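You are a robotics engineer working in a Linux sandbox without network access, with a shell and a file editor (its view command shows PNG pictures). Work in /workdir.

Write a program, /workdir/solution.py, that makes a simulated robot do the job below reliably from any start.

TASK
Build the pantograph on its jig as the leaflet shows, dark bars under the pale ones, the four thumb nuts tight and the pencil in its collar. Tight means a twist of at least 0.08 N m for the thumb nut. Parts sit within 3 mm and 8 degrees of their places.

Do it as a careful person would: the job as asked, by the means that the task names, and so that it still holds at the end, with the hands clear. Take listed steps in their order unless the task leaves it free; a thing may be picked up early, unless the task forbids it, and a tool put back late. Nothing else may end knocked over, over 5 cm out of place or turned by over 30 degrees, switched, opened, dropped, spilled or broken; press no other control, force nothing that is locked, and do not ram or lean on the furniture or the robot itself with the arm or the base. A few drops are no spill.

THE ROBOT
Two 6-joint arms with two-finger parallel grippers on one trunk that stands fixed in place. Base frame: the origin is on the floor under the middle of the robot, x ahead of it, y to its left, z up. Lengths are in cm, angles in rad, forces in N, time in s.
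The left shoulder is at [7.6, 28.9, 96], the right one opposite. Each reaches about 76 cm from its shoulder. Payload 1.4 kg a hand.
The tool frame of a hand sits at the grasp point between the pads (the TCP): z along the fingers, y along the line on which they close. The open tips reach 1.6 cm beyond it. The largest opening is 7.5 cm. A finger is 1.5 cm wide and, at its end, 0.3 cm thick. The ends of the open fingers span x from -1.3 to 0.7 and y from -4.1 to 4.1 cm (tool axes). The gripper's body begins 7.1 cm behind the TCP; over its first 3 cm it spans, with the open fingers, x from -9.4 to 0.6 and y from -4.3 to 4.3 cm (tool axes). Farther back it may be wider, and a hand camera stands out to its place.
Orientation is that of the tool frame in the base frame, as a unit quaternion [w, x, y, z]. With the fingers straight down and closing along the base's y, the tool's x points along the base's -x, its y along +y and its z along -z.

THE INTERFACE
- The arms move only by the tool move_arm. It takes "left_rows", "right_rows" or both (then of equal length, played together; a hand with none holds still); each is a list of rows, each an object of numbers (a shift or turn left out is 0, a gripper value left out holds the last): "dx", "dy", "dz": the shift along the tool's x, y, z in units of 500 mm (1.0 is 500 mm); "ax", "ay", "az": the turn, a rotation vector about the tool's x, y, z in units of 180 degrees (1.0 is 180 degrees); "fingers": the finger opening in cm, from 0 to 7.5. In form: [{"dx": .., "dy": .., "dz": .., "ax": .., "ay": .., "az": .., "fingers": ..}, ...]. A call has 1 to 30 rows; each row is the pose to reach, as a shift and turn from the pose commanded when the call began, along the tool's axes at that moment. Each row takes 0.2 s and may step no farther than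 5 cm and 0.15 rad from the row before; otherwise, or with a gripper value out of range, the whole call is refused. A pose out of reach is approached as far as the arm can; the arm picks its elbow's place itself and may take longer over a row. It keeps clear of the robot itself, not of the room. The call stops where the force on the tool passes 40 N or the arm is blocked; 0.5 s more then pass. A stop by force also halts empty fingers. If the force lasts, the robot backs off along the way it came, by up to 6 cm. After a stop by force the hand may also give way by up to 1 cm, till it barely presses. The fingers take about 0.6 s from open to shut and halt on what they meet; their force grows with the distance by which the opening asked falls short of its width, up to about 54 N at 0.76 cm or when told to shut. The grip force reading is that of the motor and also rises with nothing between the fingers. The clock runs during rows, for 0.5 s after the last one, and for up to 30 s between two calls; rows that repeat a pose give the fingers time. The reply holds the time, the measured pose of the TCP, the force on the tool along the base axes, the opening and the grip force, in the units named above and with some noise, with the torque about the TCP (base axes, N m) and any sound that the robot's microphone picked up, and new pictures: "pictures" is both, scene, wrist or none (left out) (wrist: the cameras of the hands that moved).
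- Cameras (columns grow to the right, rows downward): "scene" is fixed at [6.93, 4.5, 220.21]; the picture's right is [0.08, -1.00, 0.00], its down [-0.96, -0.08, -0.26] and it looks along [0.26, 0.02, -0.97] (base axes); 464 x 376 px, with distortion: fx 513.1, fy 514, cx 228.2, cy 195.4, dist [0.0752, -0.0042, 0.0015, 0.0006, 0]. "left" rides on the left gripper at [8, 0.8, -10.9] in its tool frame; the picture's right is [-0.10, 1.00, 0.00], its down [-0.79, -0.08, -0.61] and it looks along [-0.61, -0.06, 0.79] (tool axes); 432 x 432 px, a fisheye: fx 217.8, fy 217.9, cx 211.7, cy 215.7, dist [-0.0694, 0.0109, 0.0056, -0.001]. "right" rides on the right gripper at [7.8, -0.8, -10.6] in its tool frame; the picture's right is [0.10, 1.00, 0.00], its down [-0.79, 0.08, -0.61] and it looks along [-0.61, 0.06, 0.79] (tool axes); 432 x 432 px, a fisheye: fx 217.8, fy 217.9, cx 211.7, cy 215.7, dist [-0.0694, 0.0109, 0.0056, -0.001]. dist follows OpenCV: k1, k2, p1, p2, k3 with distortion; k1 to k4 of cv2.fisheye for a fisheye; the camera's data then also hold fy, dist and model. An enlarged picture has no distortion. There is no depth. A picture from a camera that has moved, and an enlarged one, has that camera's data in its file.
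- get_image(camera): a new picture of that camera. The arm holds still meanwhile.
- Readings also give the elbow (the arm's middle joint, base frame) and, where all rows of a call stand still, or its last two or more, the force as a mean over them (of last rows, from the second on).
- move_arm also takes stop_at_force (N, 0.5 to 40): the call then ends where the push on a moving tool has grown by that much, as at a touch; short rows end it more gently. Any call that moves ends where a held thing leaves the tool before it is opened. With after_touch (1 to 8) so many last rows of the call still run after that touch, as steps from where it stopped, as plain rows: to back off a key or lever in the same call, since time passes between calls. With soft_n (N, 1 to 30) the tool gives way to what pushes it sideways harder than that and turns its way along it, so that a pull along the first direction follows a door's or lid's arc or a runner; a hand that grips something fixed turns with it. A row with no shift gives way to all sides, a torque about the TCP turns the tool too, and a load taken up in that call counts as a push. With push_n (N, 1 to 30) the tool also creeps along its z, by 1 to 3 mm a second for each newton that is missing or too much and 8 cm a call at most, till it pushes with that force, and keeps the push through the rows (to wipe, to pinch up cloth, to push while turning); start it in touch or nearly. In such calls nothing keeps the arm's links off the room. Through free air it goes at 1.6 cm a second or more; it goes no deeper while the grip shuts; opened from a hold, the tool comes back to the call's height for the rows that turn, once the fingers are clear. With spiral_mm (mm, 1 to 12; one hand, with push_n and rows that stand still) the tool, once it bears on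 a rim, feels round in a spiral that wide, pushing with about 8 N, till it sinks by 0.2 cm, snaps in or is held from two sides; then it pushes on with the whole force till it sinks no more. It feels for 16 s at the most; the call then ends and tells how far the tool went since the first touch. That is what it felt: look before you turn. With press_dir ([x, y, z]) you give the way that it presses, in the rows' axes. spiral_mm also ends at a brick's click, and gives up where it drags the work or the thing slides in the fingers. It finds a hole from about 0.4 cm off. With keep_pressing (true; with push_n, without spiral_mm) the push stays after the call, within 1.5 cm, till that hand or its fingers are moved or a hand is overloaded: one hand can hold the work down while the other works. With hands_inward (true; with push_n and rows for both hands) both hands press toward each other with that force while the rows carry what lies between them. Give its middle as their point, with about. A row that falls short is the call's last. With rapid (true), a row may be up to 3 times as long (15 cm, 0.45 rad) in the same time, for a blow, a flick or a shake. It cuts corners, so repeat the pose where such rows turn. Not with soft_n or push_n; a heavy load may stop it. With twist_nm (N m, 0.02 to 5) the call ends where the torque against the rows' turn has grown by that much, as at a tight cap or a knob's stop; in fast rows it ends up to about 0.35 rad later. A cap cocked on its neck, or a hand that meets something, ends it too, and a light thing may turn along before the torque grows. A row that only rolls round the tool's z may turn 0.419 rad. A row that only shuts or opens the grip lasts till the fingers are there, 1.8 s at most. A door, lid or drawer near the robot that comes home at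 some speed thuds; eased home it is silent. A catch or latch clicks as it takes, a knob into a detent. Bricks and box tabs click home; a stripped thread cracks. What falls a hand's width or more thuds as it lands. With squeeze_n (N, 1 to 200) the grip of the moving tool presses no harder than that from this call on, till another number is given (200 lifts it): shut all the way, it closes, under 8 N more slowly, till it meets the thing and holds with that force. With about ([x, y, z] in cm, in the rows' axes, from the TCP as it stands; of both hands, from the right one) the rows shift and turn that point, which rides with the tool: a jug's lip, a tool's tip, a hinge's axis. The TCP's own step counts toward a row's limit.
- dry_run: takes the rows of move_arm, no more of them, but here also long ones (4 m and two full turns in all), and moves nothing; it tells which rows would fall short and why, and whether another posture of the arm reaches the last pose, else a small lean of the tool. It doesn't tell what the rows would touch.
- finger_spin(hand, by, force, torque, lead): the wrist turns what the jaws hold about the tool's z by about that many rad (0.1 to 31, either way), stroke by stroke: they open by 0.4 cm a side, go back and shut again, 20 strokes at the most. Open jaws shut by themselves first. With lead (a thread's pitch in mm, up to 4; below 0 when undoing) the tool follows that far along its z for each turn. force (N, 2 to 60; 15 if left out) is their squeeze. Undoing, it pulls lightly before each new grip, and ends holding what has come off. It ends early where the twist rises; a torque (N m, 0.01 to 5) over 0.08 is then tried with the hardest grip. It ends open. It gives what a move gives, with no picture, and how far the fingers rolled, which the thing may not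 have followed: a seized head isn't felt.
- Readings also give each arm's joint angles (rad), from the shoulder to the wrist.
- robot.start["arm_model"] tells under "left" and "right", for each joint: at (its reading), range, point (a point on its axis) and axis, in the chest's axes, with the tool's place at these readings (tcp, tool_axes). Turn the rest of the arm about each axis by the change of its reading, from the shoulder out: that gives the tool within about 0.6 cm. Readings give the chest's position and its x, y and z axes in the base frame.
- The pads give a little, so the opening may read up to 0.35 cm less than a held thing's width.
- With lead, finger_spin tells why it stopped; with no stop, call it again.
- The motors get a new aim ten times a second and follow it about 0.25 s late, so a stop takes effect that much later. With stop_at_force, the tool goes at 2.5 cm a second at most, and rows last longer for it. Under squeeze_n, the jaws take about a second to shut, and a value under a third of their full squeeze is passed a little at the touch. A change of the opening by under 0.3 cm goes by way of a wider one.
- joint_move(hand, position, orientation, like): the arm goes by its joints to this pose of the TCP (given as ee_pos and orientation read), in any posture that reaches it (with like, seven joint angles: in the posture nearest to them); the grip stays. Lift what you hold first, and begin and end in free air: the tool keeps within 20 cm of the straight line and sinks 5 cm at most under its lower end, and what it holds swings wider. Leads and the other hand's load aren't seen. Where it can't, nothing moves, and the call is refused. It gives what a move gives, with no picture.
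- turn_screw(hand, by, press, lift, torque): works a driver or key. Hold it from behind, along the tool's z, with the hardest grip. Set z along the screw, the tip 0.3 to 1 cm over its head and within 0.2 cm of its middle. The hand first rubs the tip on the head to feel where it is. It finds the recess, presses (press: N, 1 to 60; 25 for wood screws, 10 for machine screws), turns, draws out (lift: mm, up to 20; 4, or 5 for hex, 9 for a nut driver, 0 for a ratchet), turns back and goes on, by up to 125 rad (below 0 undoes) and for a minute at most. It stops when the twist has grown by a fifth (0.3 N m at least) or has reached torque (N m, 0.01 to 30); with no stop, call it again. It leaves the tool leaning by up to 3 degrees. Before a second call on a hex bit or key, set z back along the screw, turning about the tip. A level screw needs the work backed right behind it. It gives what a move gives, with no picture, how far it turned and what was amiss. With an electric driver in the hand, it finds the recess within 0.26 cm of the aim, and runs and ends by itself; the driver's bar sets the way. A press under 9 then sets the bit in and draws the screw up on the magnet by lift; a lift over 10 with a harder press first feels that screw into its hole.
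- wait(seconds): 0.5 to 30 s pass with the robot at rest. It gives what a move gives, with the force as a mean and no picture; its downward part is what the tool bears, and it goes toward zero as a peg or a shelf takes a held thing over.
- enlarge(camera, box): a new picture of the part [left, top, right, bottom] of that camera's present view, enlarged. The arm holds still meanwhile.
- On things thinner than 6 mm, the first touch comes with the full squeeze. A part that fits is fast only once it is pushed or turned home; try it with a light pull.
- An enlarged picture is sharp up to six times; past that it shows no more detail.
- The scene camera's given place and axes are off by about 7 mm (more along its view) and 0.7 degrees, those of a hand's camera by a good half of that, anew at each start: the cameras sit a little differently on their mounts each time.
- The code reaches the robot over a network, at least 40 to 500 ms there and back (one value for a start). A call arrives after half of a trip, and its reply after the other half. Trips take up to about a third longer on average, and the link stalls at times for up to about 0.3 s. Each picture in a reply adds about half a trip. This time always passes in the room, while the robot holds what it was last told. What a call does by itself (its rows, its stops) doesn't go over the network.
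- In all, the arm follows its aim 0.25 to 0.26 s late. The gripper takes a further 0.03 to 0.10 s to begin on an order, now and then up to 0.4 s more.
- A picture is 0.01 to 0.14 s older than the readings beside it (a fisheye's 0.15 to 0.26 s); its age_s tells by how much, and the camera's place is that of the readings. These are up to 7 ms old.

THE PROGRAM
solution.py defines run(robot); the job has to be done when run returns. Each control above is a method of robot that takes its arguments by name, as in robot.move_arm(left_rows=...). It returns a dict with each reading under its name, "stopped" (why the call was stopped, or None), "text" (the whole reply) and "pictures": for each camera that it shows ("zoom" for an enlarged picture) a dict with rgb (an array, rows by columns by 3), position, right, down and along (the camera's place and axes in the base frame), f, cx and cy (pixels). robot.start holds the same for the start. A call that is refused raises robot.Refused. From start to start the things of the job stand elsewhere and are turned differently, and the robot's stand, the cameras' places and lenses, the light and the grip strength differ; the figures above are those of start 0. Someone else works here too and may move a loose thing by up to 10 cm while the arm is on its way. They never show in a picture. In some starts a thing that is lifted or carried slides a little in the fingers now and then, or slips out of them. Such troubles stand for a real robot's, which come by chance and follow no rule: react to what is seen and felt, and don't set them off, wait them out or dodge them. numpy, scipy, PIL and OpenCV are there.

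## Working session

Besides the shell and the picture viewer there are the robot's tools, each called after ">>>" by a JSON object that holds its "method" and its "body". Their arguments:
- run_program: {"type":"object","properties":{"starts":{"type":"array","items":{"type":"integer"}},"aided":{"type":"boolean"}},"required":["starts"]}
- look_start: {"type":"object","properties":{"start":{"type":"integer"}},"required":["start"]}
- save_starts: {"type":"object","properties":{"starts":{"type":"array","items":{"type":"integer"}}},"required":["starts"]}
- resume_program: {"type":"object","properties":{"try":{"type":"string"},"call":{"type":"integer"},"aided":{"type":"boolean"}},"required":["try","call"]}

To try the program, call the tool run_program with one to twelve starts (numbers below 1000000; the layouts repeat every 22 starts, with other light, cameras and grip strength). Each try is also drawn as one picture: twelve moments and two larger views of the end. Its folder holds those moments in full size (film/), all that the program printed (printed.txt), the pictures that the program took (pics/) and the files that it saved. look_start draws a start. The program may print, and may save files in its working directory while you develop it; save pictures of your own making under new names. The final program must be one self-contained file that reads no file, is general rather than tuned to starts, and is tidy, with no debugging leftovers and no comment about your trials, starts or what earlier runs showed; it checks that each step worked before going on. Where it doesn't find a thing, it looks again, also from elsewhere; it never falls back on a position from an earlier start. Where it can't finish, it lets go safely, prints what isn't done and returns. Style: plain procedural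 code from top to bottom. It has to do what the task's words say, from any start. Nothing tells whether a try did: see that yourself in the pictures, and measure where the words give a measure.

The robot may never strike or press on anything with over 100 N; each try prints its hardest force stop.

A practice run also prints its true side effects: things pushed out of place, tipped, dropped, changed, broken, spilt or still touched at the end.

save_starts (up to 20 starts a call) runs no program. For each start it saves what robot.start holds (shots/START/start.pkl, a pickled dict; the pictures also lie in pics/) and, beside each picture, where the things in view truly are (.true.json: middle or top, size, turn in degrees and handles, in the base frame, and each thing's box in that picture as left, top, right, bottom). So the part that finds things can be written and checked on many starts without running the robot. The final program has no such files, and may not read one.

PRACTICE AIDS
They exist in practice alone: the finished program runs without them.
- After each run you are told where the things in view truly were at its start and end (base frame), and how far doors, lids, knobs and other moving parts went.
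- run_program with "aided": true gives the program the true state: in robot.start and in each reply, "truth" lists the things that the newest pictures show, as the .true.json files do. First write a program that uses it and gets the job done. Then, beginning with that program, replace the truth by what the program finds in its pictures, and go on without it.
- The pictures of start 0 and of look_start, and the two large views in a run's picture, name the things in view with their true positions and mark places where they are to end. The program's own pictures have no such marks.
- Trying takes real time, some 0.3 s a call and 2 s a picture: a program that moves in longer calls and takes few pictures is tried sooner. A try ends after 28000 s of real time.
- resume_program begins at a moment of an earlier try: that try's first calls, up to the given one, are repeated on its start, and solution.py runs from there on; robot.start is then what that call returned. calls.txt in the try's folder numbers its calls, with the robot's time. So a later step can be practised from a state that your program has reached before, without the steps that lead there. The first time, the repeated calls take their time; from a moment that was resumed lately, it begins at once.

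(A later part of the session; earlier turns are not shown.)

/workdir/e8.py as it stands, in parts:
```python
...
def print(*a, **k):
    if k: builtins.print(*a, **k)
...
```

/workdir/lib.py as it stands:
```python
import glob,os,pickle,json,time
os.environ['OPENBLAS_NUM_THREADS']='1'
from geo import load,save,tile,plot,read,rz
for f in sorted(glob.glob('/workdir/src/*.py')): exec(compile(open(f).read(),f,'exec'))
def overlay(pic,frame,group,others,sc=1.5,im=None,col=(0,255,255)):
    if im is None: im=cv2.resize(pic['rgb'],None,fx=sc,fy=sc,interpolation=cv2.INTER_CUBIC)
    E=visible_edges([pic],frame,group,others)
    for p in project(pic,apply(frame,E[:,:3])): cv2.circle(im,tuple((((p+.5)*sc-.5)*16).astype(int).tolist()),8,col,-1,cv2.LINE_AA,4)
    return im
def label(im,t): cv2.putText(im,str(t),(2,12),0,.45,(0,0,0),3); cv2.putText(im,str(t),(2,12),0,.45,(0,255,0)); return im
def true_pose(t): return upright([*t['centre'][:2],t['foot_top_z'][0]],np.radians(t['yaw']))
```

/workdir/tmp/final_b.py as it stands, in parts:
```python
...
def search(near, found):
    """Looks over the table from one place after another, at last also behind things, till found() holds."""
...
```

View /workdir/tmp/a.png

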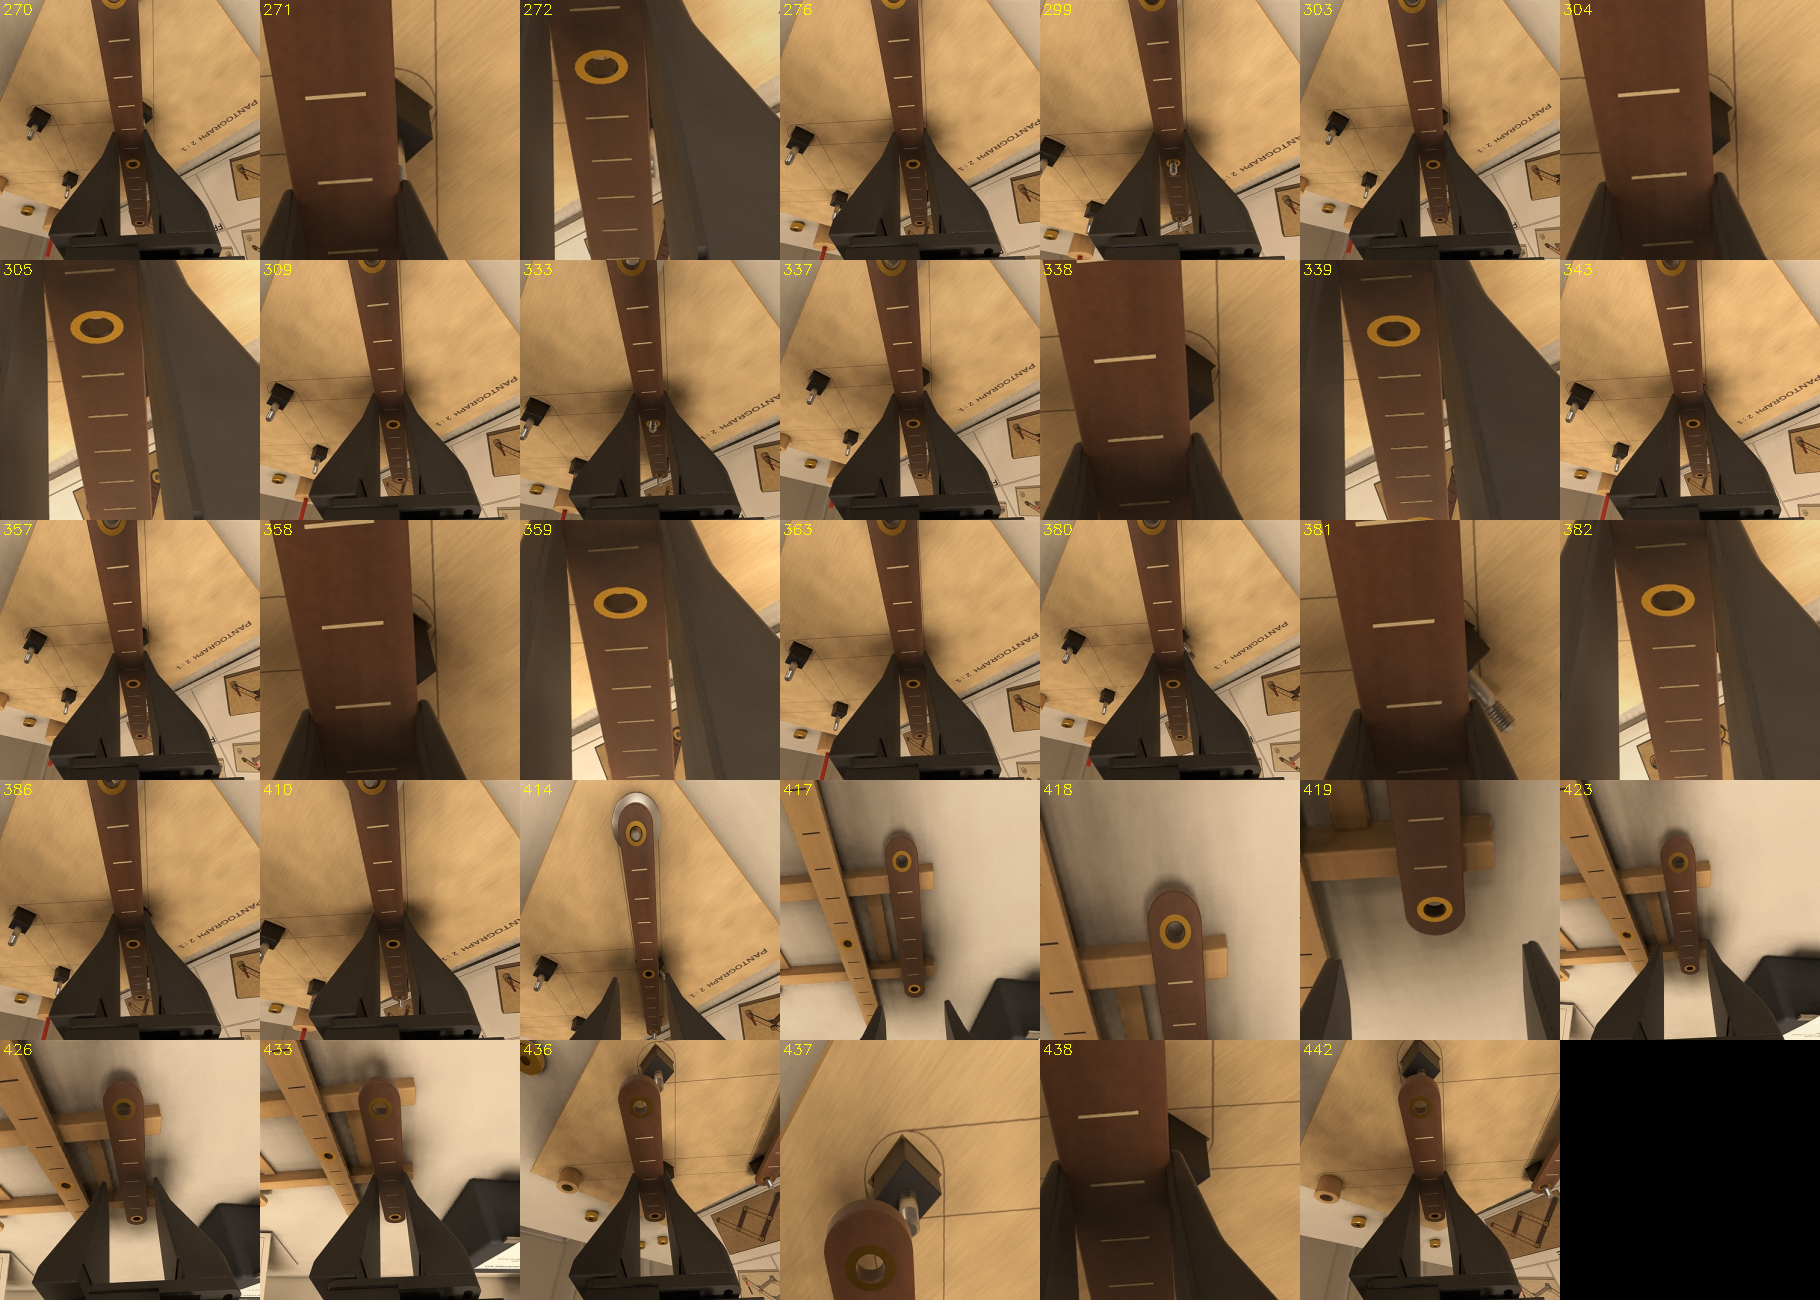

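```bash
cd /workdir; cat dev_tail.py; cat mk.sh; sed -n 1,60p rp.py; cat src/60_plan.py
```

```text
# ================= DEV ONLY
import pickle, time, traceback, copy
np.set_printoptions(suppress=True, linewidth=220, precision=3)
LOG = []; DEV_T = globals().get('DEV_T', 3500)
def say(*a): DEV['troubles'] = DEV.get('troubles', 0) + (str(a[0]) == 'TROUBLE'); print(f"[{DEV['n']} {DEV['t']:.0f}s]", *a, file=open('say.txt', 'a'))
DEV = dict(n=0, t=0, truth=[])
class Proxy:
    def __init__(s, r): s._r = r; s.start = r.start; s.Refused = r.Refused
    def __getattr__(s, name):
        def f(**kw):
            if DEV['t'] > DEV_T or DEV['n'] > 1500 or DEV.get('troubles', 0) > 12: raise RuntimeError('dev limit')
            r = getattr(s._r, name)(**kw); DEV['n'] += 1; DEV['t'] = r.get('t', DEV['t'])
            if r.get('truth'): DEV['truth'] = r['truth']
            for k, p in r['pictures'].items():
                p['id'] = f"{DEV['n']}_{k}"
            LOG.append(dict(k='call', n=DEV['n'], name=name, kw={k: (len(v) if 'rows' in k else v) for k, v in kw.items()}, r={k: v for k, v in r.items() if k != 'pictures'},
                            pics={p['id']: dict(p, rgb=cv2.imencode('.jpg', p['rgb'], [1, 97, cv2.IMWRITE_JPEG_SAMPLING_FACTOR, cv2.IMWRITE_JPEG_SAMPLING_FACTOR_444])[1]) for p in r['pictures'].values()}))
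            if 'sound' in r['text'] or 'out of reach' in r['text']: say('NOTE', [x[:200] for x in r['text'].split('\n') if 'sound' in x or 'out of reach' in x])
            if r.get('stopped'): say('STOPPED', name, r['stopped'])
            return r
        return f
_match, _observe, _send, _home_in, _learn, _identify, _patches = match, observe, send, home_in, learn, identify, patches
def match(hand, name, pics, moved=0.0):
    C = inv(where(hand + ' camera')); met, lesson = _match(hand, name, pics, moved); f = C @ where(name)
    scene = {o: (things[o]['kind'], arms[o]['opening'] if o in arms else None, C @ where(o)) for o in things if shape_of(o)}
    DEV.setdefault('m', []).append((lesson[0], dict(k='obs', n=DEV['n'], name=name, pics=[p.get('id') for p in pics], scene=scene, frame=f, doubt=lesson[1], found=f @ twist(lesson[2]), after=lesson[3], met=met, camera=inv(C))))
    return met, lesson
def learn(H, *a):
    DEV['H'] = H; _learn(H, *a)
def observe(hand, name, pics, *a, **k):
    DEV['m'] = []; seen = _observe(hand, name, pics, *a, **k)
    i = [j for j, m in enumerate(DEV['m']) if m[0] is DEV['H']][0] if seen else 0; l = DEV['m'][i][1]; v = untwist(inv(l['frame']) @ l['found']); l['T'] = where(name); LOG.append(l)
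    say('  obs', hand[0], name, '' if seen else 'UNSEEN', 'STRAY%d' % i if i else '', 'met', np.round([m[1]['met'] for m in DEV['m']], 2), 'd', v[:3].round(2), np.degrees(v[3:]).round(1), f"chi {np.sqrt(v @ inv(l['doubt']) @ v):.1f} at", l['T'][:3, 3].round(2))
    return seen
def identify(hand, name, kind, place, yaw):
    DEV['m'] = ms = []; ok = _identify(hand, name, kind, place, yaw)
    if not ok and ms: LOG.append(max((m[1] for m in ms), key=lambda l: l['met']))
    say('ident', hand[0], name, '|', kind, ok, place.round(1), np.sort(np.round([m[1]['met'] for m in ms], 2))[::-1][:3], *([where(name)[:3, 3].round(1), np.degrees([yaw_of(where(name)), np.pi - lean(where(name))]).round()] if ok else []), truth_near(kind.replace(' in block', ' stub'), place))
    return ok
def patches(hand, kind):
    out = _patches(hand, kind)
    if DEV.get('snap') != DEV['t']: DEV['snap'] = DEV['t']; snap(hand)
    return out
def snap(hand=None):
    LOG.append(dict(k='snap', n=DEV['n'], hand=hand, things=copy.deepcopy(things), arms=copy.deepcopy(arms), pics={k: p['id'] for k, p in cell['pictures'].items()},
        cell={k: (v.astype(np.float16) if k == 'table' else copy.deepcopy(v)) for k, v in cell.items() if k not in ('robot', 'pictures')}))
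_mount, _tighten = mount, tighten
def tighten(step):
    snap(); _tighten(step)
def mount(step):
    snap(); _mount(step)
def send(hand, aims, *a, **k):
    q0, a0 = arms[hand]['joints'], arms[hand]['aim']; r = _send(hand, aims, *a, **k)
    LOG.append(dict(k='send', n=DEV['n'], hand=hand, q0=q0, a0=a0, aims=aims, q=arms[hand]['joints'], T=where(hand), nudge=DEV.get('nudge'))); return r
def home_in(hand, goal, point, *a, **k):
    n = DEV['n']; e0 = miss(hand, goal, point)[0]; DEV['nudge'] = True; out = _home_in(hand, goal, point, *a, **k); DEV['nudge'] = False; e = miss(hand, goal, point)[0]
    say('  home', hand, DEV['n'] - n, 'nudges', f'{out:.1f}', 'from', e0[:3].round(2), 'to', e[:3].round(2), np.degrees(e[3:]).round(1)); return out
def truth_near(word, place):
    c = [t for t in DEV['truth'] if word in t['name']]
    if not c: return None
    t = min(c, key=lambda t: norm(np.array(t['centre']) - place)); return t['centre'][:2], t['foot_top_z'], t['yaw'], t['tilt']
def state(h): return f"lag {np.degrees(arms[h]['aim'] - arms[h]['joints']).round(1)} F {arms[h]['readings'][h + '_ft_force']} w {arms[h]['opening']}"
_run = run
def run(robot):
    t0 = time.time(); LOG.append(dict(k='start', n=0, start=robot.start))
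    try: _run(Proxy(robot))
    except Exception: say(traceback.format_exc()); print(traceback.format_exc()[-100:])
    finally:
        say('wall', time.time() - t0, 'cpu', time.process_time())
        pickle.dump(LOG, open('log.pkl', 'wb'))
def wrapped(angle, period=2 * np.pi):
    return (angle + period / 2) % period - period / 2
def rays(pic, pixels):
    """Unit directions, in the camera's frame, of pixels."""
    a, b = np.moveaxis((pixels - lens_middle(pic)) / [pic["f"], pic.get("fy", pic["f"])], -1, 0)
    if pic.get("model") == "fisheye":
        angle = r = np.hypot(a, b) + 1e-12
        for _ in range(8):
            angle = r / lens_scale(pic["dist"], angle * angle)
        return np.stack([a / r * np.sin(angle), b / r * np.sin(angle), np.cos(angle)], -1)
    x, y = a, b
    for _ in range(6 if "dist" in pic else 0):
        u, v = radial_lens(pic["dist"], x, y)
        x, y = x + a - u, y + b - v
    return unit(np.stack([x, y, np.ones_like(x)], -1))
#!/bin/bash
# mk.sh [extra files]: dev build
cd /workdir; cat src/*.py "$@" dev_tail.py > solution.py; python3 -c "import solution"
from ov import *
import copy
class Fake:
    def __init__(s,start): s.start=start
def restore(L,P,s):
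    for st,k in ((things,'things'),(arms,'arms'),(cell,'cell')): st.clear(); st.update(copy.deepcopy(s[k]))
    cell['used']=Counter(cell['used']); cell['table']=cell['table'].astype(float); cell['robot']=Fake(L[0]['start']); cell['pictures']={k:dec(P[v]) for k,v in s['pics'].items()}
def snaps(L): return [l for l in L if l['k']=='snap' and l['hand']]
def truths(L): return [t for l in L if l['k']=='call' for t in l['r'].get('truth',[])]+L[0]['start']['truth']


# ---------------------------------------------------------------- planning

PLATE = (18.0, 48.0)    # how far ahead and aside the gripper must keep from the plate that the arms stand on
TILTS = np.radians([0, 8, 16, 22, 28, 33, 38, 42, 46, -15])


def relief(without, margin, farthest=0.0):
    """The heights of all that stands about, widened by a margin; the leaflet is a slope behind the work."""
    bodies = [apply(where(name), body["corners"]) for name, thing in things.items()
              if thing["kind"] in SHAPES and name not in without and thing["carrier"] not in arms
              for body in SHAPES[thing["kind"]]["solids"]]
    heights = np.full(CELLS, TABLE, np.float32)
    for corners in sorted(bodies, key=lambda corners: corners[:, 2].max()):
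        paint(heights, corners, corners[:, 2].max())
    foot = max(where("jig")[0, 3] + 15 if "jig" in things else 0, farthest + 1.5)
    return np.maximum(cv2.dilate(heights, disc(margin)), TABLE + 2.5 * (PLACES[..., 0] - foot))


@functools.cache
def hand_points(opening):
    """Points on the fingers, and a little outside the gripper's body and its camera."""
    points = [(x, side * (opening / 2 + y), z) for side in (-1, 1) for z in np.arange(1.55, -6.5, -0.5)
              for x in np.linspace(0.55 + 0.1 * (1.55 - z), -0.75 - 1.15 * (1.55 - z), int(7 - 2 * z))
              for y in (0, 0.25 + 0.3 * (1.55 - z))]
    points += box(np.arange(-10, 1.6, 0.7), np.arange(-5.25, 5.3, 0.7), [-5.8])
    points += box([0.6], np.arange(-4.55, 4.6, 0.7), np.arange(-9.5, -6, 0.7))
    points += box(np.arange(1.5, 7, 0.7), np.arange(-2.1, 2.2, 0.7), [-9.5])
    points += box(np.arange(7, 10.6, 0.7), np.arange(-2.1, 2.2, 0.7), [-9.8, -13])
    points = np.array(points + box([-12, -4], [-4, 4], [-14, -22]))
    return points[points[:, 0] + points[:, 2] < np.where(points[:, 2] < -9, -0.6, 9)]


def headroom(points, heights):
    return (points[:, 2] - heights[map_cells(points)]).min()


def pinch(tip, yaw, tilt):
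    """The tool's pose with the fingertips at a place, leaning back by tilt from straight down."""
    x = -0.1 + 0.65 * np.clip(tilt / 0.7, -1, 1)
    lowest = ((0.55 if tilt > 0 else -0.75) - x) * np.sin(tilt)
    return upright(np.add(tip, [0, 0, lowest]), yaw) @ pose(rotation([0, np.pi - tilt, 0])) @ shift(-x, 0, -1.6)


def nearer_hand(place):
    return min(HANDS, key=lambda hand: norm(place[:2] - arms[hand]["base"][:2, 3]))


def bearing(hand, place):
    """The direction from an arm's base to a place."""
    return np.arctan2(*(place[:2] - arms[hand]["base"][:2, 3])[::-1])


def backed(hand, T, height, back=None):
    """A pose raised, and drawn a little toward the arm's base."""
    away = T[:2, 3] - arms[hand]["base"][:2, 3]
    back = height * np.clip((norm(away) - 35) / 80, 0, 0.3) if back is None else back
    return shift(*(-back * unit(away)), height) @ T


def turns_of(kind):
    """The turns that leave a part looking the same."""
    count = {"post": 4, "nut": 24, "pencil": 24, "long pale bar": 1}.get(kind, 2)
    return [upright((0, 0, 0), 2 * np.pi * k / count) for k in range(count)]


def grips_of(kind, rests):
    """Poses of the tool in a part's frame, for a part that is upright or rests in one of these ways."""
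    if kind in BARS:
        places = (0, -2.5, 2.5) if "short" in kind else (-8.4, -5.6, -2.8, 2.8, 5.6, 8.4)
        yaws = (0, np.pi) if kind == "long pale bar" else (0,)
        return [pinch((x, 0, 0.06), yaw, tilt) for x in places for yaw in yaws for tilt in TILTS]
    height = {"post": 1.25, "nut": 0.35, "pencil": 6.0}[kind]
    grips = [pinch((0, 0, height), 0, tilt) for tilt in TILTS]
    grips += [upright((0, 0, 0), yaw) @ pinch((-0.08 * (kind == "nut"), 0, height), 0, tilt)
              for yaw in np.radians([0, 5, 10] if kind == "nut" else [0])
              for tilt in np.radians([49, 51, 53, 54.5, 58])]
    if kind == "post":
        grips += [pinch((0, 0, BLOCK + 0.25), yaw, tilt)
                  for yaw in np.radians([22, 45, 68]) for tilt in np.radians([0, 22, 38, 44, 51, 57, 62])]
    if kind == "pencil":
        grips.append(pinch((0, 0, height), 0, np.radians(65)))
    place = {"post": (0.5, 0, 0.3), "nut": (0, 0, 0.25), "pencil": (1.7, 0, 0.06)}[kind]
    return grips + [inv(rest) @ pinch(place, yaw, tilt) for rest in rests if rest[2, 2] < 0.9
                    for yaw in (0, np.pi) for tilt in np.radians([-40, -32, 0, 20, 35, 50])]


def by_stud(kind, grip):
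    return kind == "post" and grip[2, 3] > BLOCK + 1.3


def stance_cost(hand, T, opening, maps):
    """How awkward a pose of the tool is; endless if it is out of reach or the hand would hit something."""
    if T[2, 2] > -0.4 or norm(T[:2, 3] - arms[hand]["base"][:2, 3]) > 76:
        return np.inf
    q = joints_for(hand, T)
    if leeway(q) < -0.05:
        return np.inf
    spare = min(leeway(q), leeway(joints_for(hand, backed(hand, T, 8))))
    points = apply(T, hand_points(opening))
    room = headroom(points, maps[0])
    ahead = points[:, 0] + 0.4 * np.maximum(hand_points(opening)[:, 0], 0)
    on_robot = (ahead < PLATE[0]) & (abs(points[:, 1]) < PLATE[1])
    if spare < -0.05 or room < -0.6 or (on_robot & (points[:, 2] < arms[hand]["base"][2, 3])).any():
        return np.inf
    return (1.5 * lean(T) ** 2 + 0.4 * q[5] ** 2 + 1.5 * (q[4] - np.pi / 2) ** 2 + 20 * max(0.3 - spare, 0) ** 2
            + 10 * max(0.95 - q[2], 0) ** 2 + 15 * (spare < 0)
            + 1.5 * (headroom(points, maps[1]) < -0.05) + (25 - 60 * room) * (room < -0.05))


def surroundings(name, T):
    return [relief([name], margin, apply(T, shape_of(name)["edges"][:, :3])[:, 0].max()) for margin in (0.25, 1.0)]


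def best_stance(hand, kind, T, grip, maps):
    """The cost of holding a part in a pose with a grip, and the turn of the part that suits best."""
    return min(((stance_cost(hand, T @ turn @ grip, WIDTHS[kind] + 1.4, maps), turn) for turn in turns_of(kind)),
               key=lambda option: option[0])


def stances(kind, grips, T, maps):
    """For each hand and grip, the cost of holding a part in a pose, and the turn of the part that suits best."""
    costs, turns = zip(*[best_stance(hand, kind, T, grip, maps) for hand in HANDS for grip in grips])
    return np.array(costs), turns


def resting_places(name, rests):
    """Yields poses in which a part can be laid on the bare table or board, the handiest for both arms first."""
    kind, heights = things[name]["kind"], relief([name], 1.5)
    votes, views = cell["table"]
    bare = cv2.erode((votes > 0.5 * views + 0.1).astype(np.uint8), disc(1.0)) > 0
    outline = SHAPES[kind]["edges"][::5, :3]
    sockets = apply(where("jig"), [[*POINTS[socket], 0] for socket in SOCKETS])
    options, taken = [], []
    for x, y, (k, rest) in itertools.product(range(24, 60), range(-36, 37, 2), enumerate(rests)):
        remote = np.hypot(max(x, 30) - 6, abs(y) + 30) + 0.1 * abs(x - 30)
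        yaws = np.radians(range(0, 360 // len(turns_of(kind)), 15) if abs(rest[2, 2]) > 0.9 else range(0, 360, 30))
        options += [(remote + 6 * abs(np.cos(yaw)) * (kind in BARS), x, y, yaw, k) for yaw in yaws]
    for spacing, (_, x, y, yaw, k) in itertools.product((9, 3), sorted(options)):
        points = apply(upright((x, y, 0), yaw) @ rests[k], outline)
        under, board = map_cells(points), on_board(points, 1.5).all()
        clear = norm(sockets[:, None, :2] - points[:, :2], axis=2).min() > 2.5 if board else bare[under].all()
        if clear and heights[under].max() < TABLE + BOARD * board + 0.15:
            key = np.array([x, y, 8 * yaw, 9 * k])
            if all(norm(key - earlier) >= np.clip(len(taken) / 6, 3, spacing) for earlier in taken):
                taken.append(key)
                yield upright((x, y, TABLE + BOARD * board), yaw) @ rests[k]


def plan_move(name, goal):
    """The hand and grip to take a part with, and where to set it down for another grip if that serves better."""
    kind, start = things[name]["kind"], where(name)
    rests = [rest for rest in RESTS[kind] if rest[2, 2] > start[2, 2] - 0.4]
    grips = grips_of(kind, rests)
    options = list(itertools.product(HANDS, range(len(grips))))
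    extra = np.array([0.02 * grips[k][0, 3] ** 2 + 3 * by_stud(kind, grips[k]) + 1.5 * cell["used"][name, hand, k]
                      for hand, k in options])
    at_start, turns = stances(kind, grips, start, surroundings(name, start))
    at_goal = stances(kind, grips, goal, surroundings(name, goal))[0]
    at_goal += [6 * lean(grips[k]) ** 2 + 8 * by_stud(kind, grips[k]) for _, k in options]
    places, maps = resting_places(name, rests), surroundings(name, pose())
    stops, between, onward = [None], np.zeros((0, len(options))), at_goal[None]
    for enough in (4, 15, 15, 30, 30, 30) if np.isfinite(at_start.min()) and np.isfinite(at_goal.min()) else ():
        if (at_start + extra + onward).min() < enough:
            break
        for T in itertools.islice(places, 14 * len(rests)):
            stops.append(T)
            between = np.vstack([between, stances(kind, grips, T, maps)[0]])
        for _ in range(4):
            from_stop = 2 + (between + extra + onward.min(0)).min(1)
            onward = np.vstack([at_goal, between + from_stop[:, None]])
    costs = at_start + extra + onward
    stop, option = np.unravel_index(costs.argmin(), costs.shape)
    hand, k = options[option]
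    return dict(cost=costs.min(), name=name, hand=hand, grip=turns[option] @ grips[k], stop=stops[stop],
                key=(name, hand, k), to_grip=at_start.min())


def plan_drag(name):
    """The hand, its pose on top of a lying part (in that part's frame) and the way that leads into the open."""
    T, body = where(name), shape_of(name)["solids"][0]
    maps, outline = surroundings(name, T), apply(T, body["corners"])
    expect(np.ptp(outline[:, 2]) < 2.3 or T[2, 2] < 0.99, name + " can't be reached")
    room = GRID * cv2.distanceTransform(np.uint8(maps[0] < outline[:, 2].min() + 0.8), cv2.DIST_L2, 3)
    far = np.min([norm(PLACES - arm["base"][:2, 3], axis=2) for arm in arms.values()], 0)
    worth = np.sqrt(np.minimum(room, 4)) - 0.05 * abs(far - 40)
    ways = sorted(circle(4.5, 0),
                  key=lambda way: -sum(worth[map_cells(outline + k * way)].mean() for k in (0.3, 0.6, 1)))
    options = []
    for (rank, way), hand, aside in itertools.product(enumerate(ways[:5]), HANDS, (-0.25, 0, 0.3)):
        tip = np.r_[(outline.mean(0) + aside * WIDTHS[things[name]["kind"]] * unit(way))[:2], outline[:, 2].max()]
        for yaw, tilt, roll in np.radians(box(range(-90, 91, 30), (20, 35, 48, 54, 60, 64), (-90, 0, 90))):
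            tool = pinch(tip, bearing(hand, tip) + yaw, tilt) @ upright((0, 0, 0), roll)
            ends = apply(tool, box((-0.75, 0.55), (-0.25, 0.25), [1.55]))
            tool[:3, 3] += tip - ends[ends[:, 2] < ends[:, 2].min() + 0.05].mean(0)
            cost = sum(stance_cost(hand, shift(*(k * way)) @ tool, 0, maps) for k in (0, 1))
            options.append((cost + rank + 30 * (aside + 0.25) ** 2, hand, inv(T) @ tool, way))
    cost, *plan = min(options, key=lambda option: option[0])
    expect(cost < 50, name + " can't be reached")
    return plan


def travel(hand, T, fingers=None):
    """Takes the tool to a pose in free air, no higher over the things between than is safe."""
    arm, start = arms[hand], where(hand)
    points = hand_points(4.0)
    if arm["holds"]:
        points = np.r_[points, apply(where(arm["holds"], hand), shape_of(arm["holds"])["edges"][::3, :3])]
    heights = relief([], 2.0, max(apply(U, points[points[:, 2] > 0])[:, 0].max() for U in (start, T)) + 1)
    routes = []
    for rise, back in itertools.product((0, 2, 4, 7, 10, 14), (0, 2, 6, 12)):
        top = max(start[2, 3], T[2, 3]) + rise
        vias = [backed(hand, U, top - U[2, 3], back * (norm(U[:2, 3] - arm["base"][:2, 3]) > 30 + back))
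                for U in (start, T)]
        a, b = (joints_for(hand, via) for via in vias)
        swing = list(np.linspace(bent(a), bent(b), 2 + int(abs(b - a).max() / 0.08)))
        room = min(headroom(apply(tool_at(hand, q, np.zeros(6)), points), heights) for q in swing)
        cost = rise + 0.5 * back + 100 * max(1.5 - room, 0) + 300 * max(-min(leeway(a), leeway(b)), 0)
        routes.append((cost, vias, swing))
    _, vias, swing = min(routes, key=lambda route: route[0])
    up = straight(hand, start, vias[0], 3)
    down = straight(hand, vias[1], vias[1], 3) + straight(hand, vias[1], T, 3)
    path = [arm["joints"]]
    for q in up + swing[1:-1] + down:
        if abs(q - path[-1]).max() > 0.01:
            path.append(q)
    follow(hand, path + [joints_for(hand, T)] * (len(path) == 1), fingers)


def parking(hand):
    """A pose up and out to a hand's own side."""
    side = 1 if hand == "left" else -1
    return pinch(arms[hand]["base"][:3, 3] + [18, 10 * side, -2], 0.4 * side, 0)


def park(hand):
    if norm(difference(parking(hand), where(hand))[:3]) > 4:
        travel(hand, parking(hand))


def other(hand):
    return HANDS[1 - HANDS.index(hand)]
```

```bash
cd /workdir; cat src/45_move.py; sed -n 1,120p src/40_belief.py; ls runs | tail -50 | tr '\n' ' '; ls runs/029_start257 | head -40
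```

```text
# ---------------------------------------------------------------- moving

FRICTION = np.radians([0.46, 1.2, 1.0, 0.85, 0.78, 0.85])    # by this much each joint trails its aim,
STRETCHED = np.radians([-0.13, 0.55, -0.2, 0, 0, 0])         # by this much more with the arm stretched out,
SAG = np.radians([0, 0.25, 0.2, 0, 0, 0])                    # and by this much the weight pulls it on
PLAY = np.radians([0.16, 0.1, 0.02, 0.17, 0.17, 0.2])        # how far a link trails its motor
JUMP = np.radians([0.12, 0.3, 0.3, 0.12, 0.1, 0.15])         # how inexact a small step of each joint is


def row_to(start, T, fingers):
    step = untwist(inv(start) @ T) / [50, 50, 50, np.pi, np.pi, np.pi]
    row = dict(zip(("dx", "dy", "dz", "ax", "ay", "az"), map(float, step)))
    return row if fingers is None else dict(row, fingers=float(np.clip(fingers, 0, 7.5)))


def send(hand, aims, **options):
    """Plays a list of (joint aims, finger opening or None), one row each unless a step is too long."""
    arm, rows = arms[hand], []
    last, longest = arm["aim"], 3 if options.get("rapid") else 1
    for q, fingers in aims:
        q = bent(q)
        poses = [chain(last + (q - last) * k / 4)[0] for k in range(5)]
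        steps = np.array([difference(b, a) for a, b in zip(poses, poses[1:])]) * 4 / longest
        count = 1 + int(max(norm(steps[:, :3], axis=1).max() / 4.5, norm(steps[:, 3:], axis=1).max() / 0.14))
        rows += [(aim, chain(aim)[0], fingers) for aim in np.linspace(last, q, count + 1)[1:]]
        last = q
    cell["pictures"].clear()
    while rows:
        start = chain(arm["aim"])[0]
        count = len(list(itertools.takewhile(lambda row: norm(difference(row[1], start)[3:]) < 2.7, rows[:30])))
        part, rows = rows[:count], rows[count:]
        options[hand + "_rows"] = [row_to(start, T, fingers) for _, T, fingers in part]
        reply = cell["robot"].move_arm(**options)
        arm.update(aim=part[-1][0], driven=True)
        take_readings(reply)
        if reply["stopped"] or "out of reach" in reply["text"]:
            foreseen = "twist_nm" in options if reply["stopped"] else arm["adrift"]
            arm.update(aim=arm["joints"], adrift=True)
            expect(foreseen, reply["stopped"] or "a pose is out of reach")
            break
        if abs(arm["aim"] - arm["joints"]).max() > 0.22 and not arm["adrift"]:
            arm["adrift"] = True
            raise Mishap("the arm hasn't followed")
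    return reply


def aim_anew(hand):
    """After a stop the robot's aim isn't known and the elbow may be overstretched; this mends both, in free air."""
    arm = arms[hand]
    if arm["adrift"]:
        q = bent(arm["joints"], 0.7)
        T = arm["base"] @ chain(q)[0]
        x, y, z, w = Rotation.from_matrix(T[:3, :3]).as_quat().tolist()
        reply = cell["robot"].joint_move(hand=hand, position=T[:3, 3].tolist(), orientation=[w, x, y, z],
                                         like=np.insert(mirrored(hand, q), 2, 0).tolist())
        arm.update(aim=q, adrift=False)
        take_readings(reply)
        if reply["stopped"]:
            arm.update(aim=arm["joints"], adrift=True)


def follow(hand, path, fingers=None, touching=False, **options):
    """Leads the joints along a path of readings, aiming ahead of it by their friction.

    In free air, what they fall short at the end tells the friction for the next time.
    """
    arm, aims = arms[hand], []
    side = np.sign(arm["side"])
    for last, q in zip(path, path[1:]):
        moves = abs(q - last) > 3e-4
        turns = moves & (np.sign(q - last) != side)
        side = np.where(moves, np.sign(q - last), side)
        friction = side * np.where(side > 0, *arm["friction"]) * (FRICTION + STRETCHED * ramp(chain(q)[2][1], 7.5, 13))
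        if not aims or (abs(q - last) * turns).max() > 0.01:
            aims.append((last - SAG + friction * np.where(moves, 0.85, 0.3), fingers))
        aims.append((q - SAG + friction * np.where(moves, 1, 0.3), fingers))
    reply = send(hand, aims + aims[-1:] * 2 + [(path[-1] - SAG + 0.3 * friction, fingers)], **options)
    if not touching and not arm["adrift"]:
        short = np.clip(side * moves * (path[-1] - arm["joints"]) / FRICTION, -0.7, 0.7)
        arm["friction"] = np.clip(arm["friction"] + 0.45 * short * [side > 0, side < 0],
                                  [0.3, 0.6, 0.3, 0.3, 0.3, 0.3], 2.1)
    return reply


def through(hand, poses):
    """The joints' readings as the tool passes through some poses, without the first."""
    plain = np.array([joints_for(hand, T) for T in poses])
    return [joints_for(hand, T, side) for T, side in zip(poses[1:], np.sign(np.diff(plain, axis=0)))]


def straight(hand, start, end, step):
    change = difference(end, start)
    count = 1 + int(max(norm(change[:3]) / step, norm(change[3:]) / 0.1))
    return through(hand, [displaced(start, change * k / count) for k in range(count + 1)])


def glide(hand, *poses, step=1.5, **options):
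    """Moves the tool through some poses on straight lines."""
    path = [arms[hand]["joints"]]
    for start, end in zip((where(hand),) + poses, poses):
        path += straight(hand, start, end, step)
    return follow(hand, path, **options)


def shut(hand, force):
    send(hand, [(arms[hand]["aim"], 0)] * 2, squeeze_n=force)


def release(hand, opening):
    """Takes the strain out of the arm, then opens the fingers."""
    q = arms[hand]["joints"] - SAG
    send(hand, [(q, None), (q, opening)])


def raised(T, height):
    return shift(0, 0, height) @ T


def miss(hand, goal, point):
    """The shift of a point (tool frame) and the turn that would bring the tool to a pose; and each joint's share."""
    T = where(hand)
    twists = adjoint(shift(*-apply(T, point)) @ where(hand + " base")) @ chain(arms[hand]["joints"])[1]
    return difference(goal @ shift(*point), T @ shift(*point)), twists


def home_in(hand, goal, point, tolerance, above=0.0, tries=8):
    """Nudges the fewest joints till the tool has a pose. Tells how many tolerances it is still off.

    With above, it stays that much higher, at the place from which the shoulder alone lowers it to the pose.
    """
    arm = arms[hand]
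    tolerance = np.r_[tolerance[:3], np.radians(tolerance[3:])]
    for attempt in range(tries + 1):
        error, J = miss(hand, goal, point)
        weigh = np.eye(6)
        if above:
            weigh[[0, 1, 3, 4], 2] = -J[[0, 1, 3, 4], 1] / J[2, 1]
        error, J = (weigh @ error + [0, 0, above, 0, 0, 0]) / tolerance, weigh @ J / tolerance[:, None]
        best, change = error @ error - 0.3, None
        for chosen in itertools.product((0, 1), repeat=6):
            step = np.linalg.lstsq(J * chosen, error, rcond=1e-9)[0] * chosen
            cost = norm(error - J @ step) ** 2 + norm(J * chosen * JUMP) ** 2 * 0.4
            if cost < best and abs(step[:4]).max() < 0.2:
                best, change = cost, step
        if abs(error).max() < 1 or change is None or attempt == tries:
            break
        change += (change != 0) * (arm["side"] - np.sign(change)) * arm["errors"][12:18]
        follow(hand, [arm["joints"], arm["joints"] + change])
    return abs(error).max()


def lower_by_shoulder(hand, depth):
    """Lowers the tool while friction keeps all other joints just where they are."""
    arm, lever = arms[hand], -miss(hand, where(hand), (0, 0, 1))[1][2, 1]
    end = aim = arm["joints"][1] + depth / lever
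    for _ in range(3):
        q = arm["joints"]
        follow(hand, list(np.linspace(q, np.r_[q[0], aim, q[2:]], 4)), touching=True)
        if (end - arm["joints"][1]) * lever < 0.2:
            break
        aim += min(end - arm["joints"][1], 0.01)


def rock(hand):
    """Rocks the wrist while the shoulder presses lightly, so that a part slides off the edge it has met."""
    middle = arms[hand]["aim"] + FRICTION * [0, 0.95, 0, 0, 0, 0]
    swing = (FRICTION + np.radians(1.3)) * [0, 0, 0, 1, 1, 1]
    rates = 2 * np.pi / np.array([1, 1, 1, 6, 4, 9])
    send(hand, [(middle + swing * np.sin(rates * k) * min(1, k / 5, (18 - k) / 6), None) for k in range(19)])


# ---------------------------------------------------------------- the arms' kinematics

HANDS = ("left", "right")
SHOULDER, UPPER_ARM, FOREARM, WRIST, TOOL = 2.0, 26.4, (-6.0, 24.5), 7.4, (4.4, 0, 16.63)
LINKS = np.array([(0, 0, 0), (SHOULDER, 0, 0), (0, 0, UPPER_ARM), (FOREARM[0], 0, FOREARM[1]),
                  (0, 0, WRIST), (0, 0, 0)])
AXES = np.eye(3)[[2, 1, 1, 1, 0, 2]]
STRAIGHT = np.array([0, 0, 0, 0, np.pi / 2, 0])
LIMITS = np.array([(-2.5, -1.45, 0.55, -1.45, 0.15, -1.87), (2.5, 2.0, 2.85, 1.45, 3.0, 1.87)])
END_STOPS = np.array([(-2.55, -1.52, 0.3, -1.52, 0.06, -2.04), (2.55, 2.04, 3.03, 1.52, 3.08, 2.04)])


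def chain(q):
    """The tool's pose in the arm's base, the twist of each joint and the weight's torque on it."""
    T, twists, places = pose(), [], []
    for link, axis, angle in zip(LINKS, AXES, q - STRAIGHT):
        T = T @ pose(rotation(axis * angle), link)
        twists.append(T[:3, :3] @ axis)
        places.append(T[:3, 3])
    axes, places, T = np.array(twists), np.array(places), T @ shift(*TOOL)
    radii = np.r_[places[:5], apply(T, [[-4.4, 0, -11]])] @ [np.cos(q[0]), np.sin(q[0]), 0]
    weights = np.array([0, 0, 0.10, 0.045, 0.08, 0.08])
    torques = [(radii[k:] - radii[k]) @ weights[k:] for k in (1, 2, 3)]
    return T, np.c_[np.cross(places, axes), axes].T, np.r_[0, torques, 0, 0]


def unchain(T):
    """The joint angles for a pose of the tool in the arm's base; out of reach the elbow is straight."""
    wrist = apply(T, -np.array(TOOL))
    waist = np.arctan2(wrist[1], wrist[0])
    R = rotation([0, 0, -waist]) @ T[:3, :3]
    pitch = np.arctan2(R[0, 2], R[2, 2]) % (2 * np.pi)
    out, up = np.hypot(*wrist[:2]) - WRIST * np.sin(pitch) - SHOULDER, wrist[2] - WRIST * np.cos(pitch)
    forearm = np.hypot(*FOREARM)
    bend = np.arccos(np.clip((out ** 2 + up ** 2 - UPPER_ARM ** 2 - forearm ** 2) / (2 * UPPER_ARM * forearm), -1, 1))
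    shoulder = np.arctan2(out, up) - np.arctan2(forearm * np.sin(bend), UPPER_ARM + forearm * np.cos(bend))
    elbow = bend - np.arctan2(*FOREARM)
    return STRAIGHT + [waist, shoulder, elbow, pitch - shoulder - elbow,
                       -np.arcsin(R[1, 2]), np.arctan2(R[1, 0], R[1, 1])]


def bent(q, least=0.4):
    """Joint angles for nearly the same pose, within the end stops and with the elbow safely short of straight."""
    return np.clip(q + max(least - q[2], 0) * np.array([0, -0.5, 1, -0.5, 0, 0]), *END_STOPS)


def mirrored(hand, q):
    """Turns the joint angles that the robot reads into those of the chain, and back."""
    return STRAIGHT + (q - STRAIGHT) * ([-1, 1, 1, 1, -1, -1] if hand == "left" else 1)


def leeway(q):
    """How far the joints are from their limits; below zero a pose is out of reach."""
    return min((q - LIMITS[0]).min(), (LIMITS[1] - q).min())


# ---------------------------------------------------------------- what is believed about the cell
# Things form a tree: each has a pose in the frame of what carries it. One Kalman filter holds the
# doubt about all these poses and about the errors in the arms' joints.

things, arms, cell = {}, {}, {}


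def new_unknowns(doubt):
    known = len(cell["doubt"])
    cell["doubt"] = block_diag(cell["doubt"], doubt)
    return slice(known, known + len(doubt))


def put(name, kind, carrier, T, doubt):
    """Sets a thing's pose anew, forgetting what was known of it."""
    if name not in cell["unknowns"]:
        cell["unknowns"][name] = new_unknowns(doubt)
    at = cell["unknowns"][name]
    cell["doubt"][at] = cell["doubt"][:, at] = 0
    cell["doubt"][at, at] = doubt
    things[name] = dict(kind=kind, carrier=carrier, pose=T, at=at)


def loosen(name, doubt):
    """Allows for a thing having moved a little."""
    at = things[name]["at"]
    cell["doubt"][at, at] += doubt


def recast(name, T):
    """Takes a thing to have the pose T in what was its own frame so far."""
    at, change = things[name]["at"], adjoint(inv(T))
    cell["doubt"][at] = change @ cell["doubt"][at]
    cell["doubt"][:, at] = cell["doubt"][:, at] @ change.T
    things[name]["pose"] = things[name]["pose"] @ T


def forget(name):
    """Drops a part from the belief, noting where to begin the search for it."""
    cell["last_seen"] = where(name)[:2, 3]
    cell["mounted"] = {step: part for step, part in cell["mounted"].items() if part != name}
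    if name == "pencil" and "block" in things and norm(where(name, "block")[:2, 3]) < 1:
        del things["block"]
    del things[name]


def error_terms(q, side):
    """How offset, slack, play and sag add up to the error of each joint."""
    return np.hstack([np.eye(6), np.eye(6), np.diag(side), np.diag(chain(q)[2])])


def locate(name):
    """A thing's pose in the base frame, and its twist for a change of each unknown."""
    if name is None:
        return pose(), np.zeros((6, len(cell["doubt"])))
    T, G = locate(things[name]["carrier"])
    if name in arms:
        arm = arms[name]
        terms = error_terms(arm["joints"], arm["side"])
        tool, twists, _ = chain(arm["joints"] + terms @ arm["errors"])
        G[:, arm["at"]] = adjoint(T) @ twists @ terms
        T = T @ tool
023_start167 023_start168 023_start171 023_start175 023_start194 024_start127 024_start150 024_start163 024_start169 024_start171 024_start172 024_start193 025_start222 025_start224 025_start225 025_start226 025_start228 025_start231 025_start235 025_start236 025_start237 025_start238 025_start239 025_start240 027_start171 027_start172 027_start194 027_start238 027_start37 027_start40 027_start44 027_start45 027_start51 027_start54 028_start242 028_start243 028_start245 028_start249 028_start251 028_start252 028_start254 028_start255 028_start256 028_start258 028_start260 028_start263 029_start249 029_start254 029_start257 029_start263 calls.txt
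film
film.png
log.pkl
pics
printed.txt
say.txt
solution.py
```

```bash
cd /workdir; cat > t66.py <<'EOF'
import glob,re,collections
res=collections.defaultdict(list)
for f in sorted(glob.glob('runs/02[0-9]_*/say.txt')):
    cur=None
    for l in open(f):
        m=re.search(r"PLAN \('([a-z ]+)'",l)
        if m: cur=[m.group(1),f.split('/')[1],[]]; res[cur[0]].append(cur)
        if cur and 'lowered' in l: cur[2].append([l.split('[')[2].split(']')[0].split()[:3]])
        if cur and ' sunk ' in l and cur[2]: cur[2][-1].append(l.split('sunk ')[1].split(' lag')[0])
for k,v in res.items():
    print(k, collections.Counter(len(c[2]) for c in v))
    if 'bar' in k:
        for c in v:
            if len(c[2])>1: print('   ',c[1],c[2])
EOF
python3 t66.py; grep -c . runs/029_start257/calls.txt; sed -n '370,376p' runs/029_start257/calls.txt | cut -c1-200; cat ov.py | head -40; tail -1 runs/029_start*/say.txt
```

```text
post Counter({1: 101, 0: 28, 2: 4, 7: 1, 5: 1})
long dark bar Counter({1: 23, 0: 8, 5: 1})
    029_start257 [[['-0.313', '0.157', '-0.856'], '1.0 [0.33 1.08]', '0 [0.1  0.83]'], [['-0.356', '0.022', '-0.613'], '1.0 [0.34 1.08]', '0 [0.25 1.29]'], [['0.348', '-0.125', '-0.05'], '1.0 [0.94 2.01]'], [['0.113', '0.104', '0.05'], '1.0 [0.92 1.92]'], [['-0.305', '0.067', '-0.689'], '1.0 [0.16 0.43]', '0 [0.09 0.18]']]
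short dark bar Counter({1: 21, 0: 13, 12: 1, 6: 1})
    022_start135 [[['-0.039', '0.03', '-0.129'], '1.0 [0.74 1.96]'], [['-0.024', '-0.022', '-0.117'], '1.0 [0.72 1.95]'], [['0.082', '-0.128', '-0.11'], '1.0 [0.93 1.96]'], [['0.098', '0.097', '-0.035'], '1.0 [0.7  1.93]'], [['-0.073', '-0.122', '-0.118'], '1.0 [0.93 1.95]'], [['-0.134', '0.108', '-0.148'], '1.0 [0.72 1.93]'], [['0.084', '-0.068', '0.041'], '1.0 [0.75 1.51]'], [['-0.096', '0.164', '-0.236'], '1.0 [0.81 1.6 ]'], [['0.009', '-0.052', '0.12'], '1.0 [0.34 1.83]'], [['0.145', '-0.226', '0.101'], '1.0 [0.4  1.95]'], [['-0.017', '-0.225', '0.116'], '1.0 [0.31 1.98]'], [['-0.002', '-0.032', '0.046'], '1.0 [0.69 1.49]']]
    022_start135 [[['0.169', '-0.303', '0.064'], '1.0 [0.58 1.98]'], [['0.154', '-0.156', '0.041'], '1.0 [0.52 1.98]'], [['0.236', '-0.237', '0.015'], '1.0 [0.63 1.94]'], [['0.152', '0.017', '-0.035'], '1.0 [0.51 1.85]'], [['0.032', '-0.19', '-0.037'], '1.0 [0.42 1.88]'], [['0.136', '-0.106', '0.015'], '1.0 [0.49 1.93]']]
short pale bar Counter({1: 21, 0: 2})
long pale bar Counter({0: 21, 1: 21})
nut Counter({1: 80, 0: 52, 12: 2, 2: 2})
pencil Counter({1: 14, 0: 7, 3: 1, 2: 1})
1272
370 560.2 s move_arm
371 560.5 s get_image
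372 560.8 s enlarge
373 564.9 s move_arm
374 565.2 s get_image
375 565.4 s enlarge
376 565.7 s enlarge
# python3 ov.py run cols scale n1 n2 ... (n or n:name ; prefix r = raw)
from lib import *
import sys
def load_log(run):
    L=pickle.load(open(f'/workdir/runs/{run}/log.pkl','rb')); P={}
    for l in L:
        if l['k']=='call': P.update(l['pics'])
    return L,P
def dec(p): return dict(p,rgb=cv2.imdecode(p['rgb'],1))
def shp(kind,op): return hand_shape(round(op,2)) if kind=='hand' else SHAPES[kind]
def parts(l): return [(shp(*l['scene'][l['name']][:2]),pose())],[(shp(k,o),T) for n,(k,o,T) in l['scene'].items() if n!=l['name']]
def gam(im): return np.clip(255*(im/255.)**.7,0,255).astype(np.uint8)
if __name__=='__main__':
    cols=int(sys.argv[2]); sc=float(sys.argv[3]); ims=[]; L,P=load_log(sys.argv[1])
    for a in sys.argv[4:]:
        if 'start' in a: L,P=load_log(a); continue
        raw=a[0]=='r'; n,_,nm=a.lstrip('r').partition(':'); n=int(n)
        ls=[l for l in L if l['k']=='obs' and l['n']==n and nm in l['name']]
        if raw or not ls:
            for k in P:
                if k.split('_')[0]==str(n): ims.append(label(cv2.resize(gam(dec(P[k])['rgb']),None,fx=sc,fy=sc,interpolation=cv2.INTER_CUBIC if sc>1 else cv2.INTER_AREA),k))
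            continue
        l=ls[-1]; p=dec(P[l['pics'][-1]]); g,o=parts(l); p['rgb']=gam(p['rgb'])
        ims.append(label(overlay(p,l['found'],g,o,sc),f"{n} {l['name']} {l['met']:.2f}"))
    save('/workdir/tmp/a.png',tile(ims,cols))tail: option used in invalid context -- 1
```

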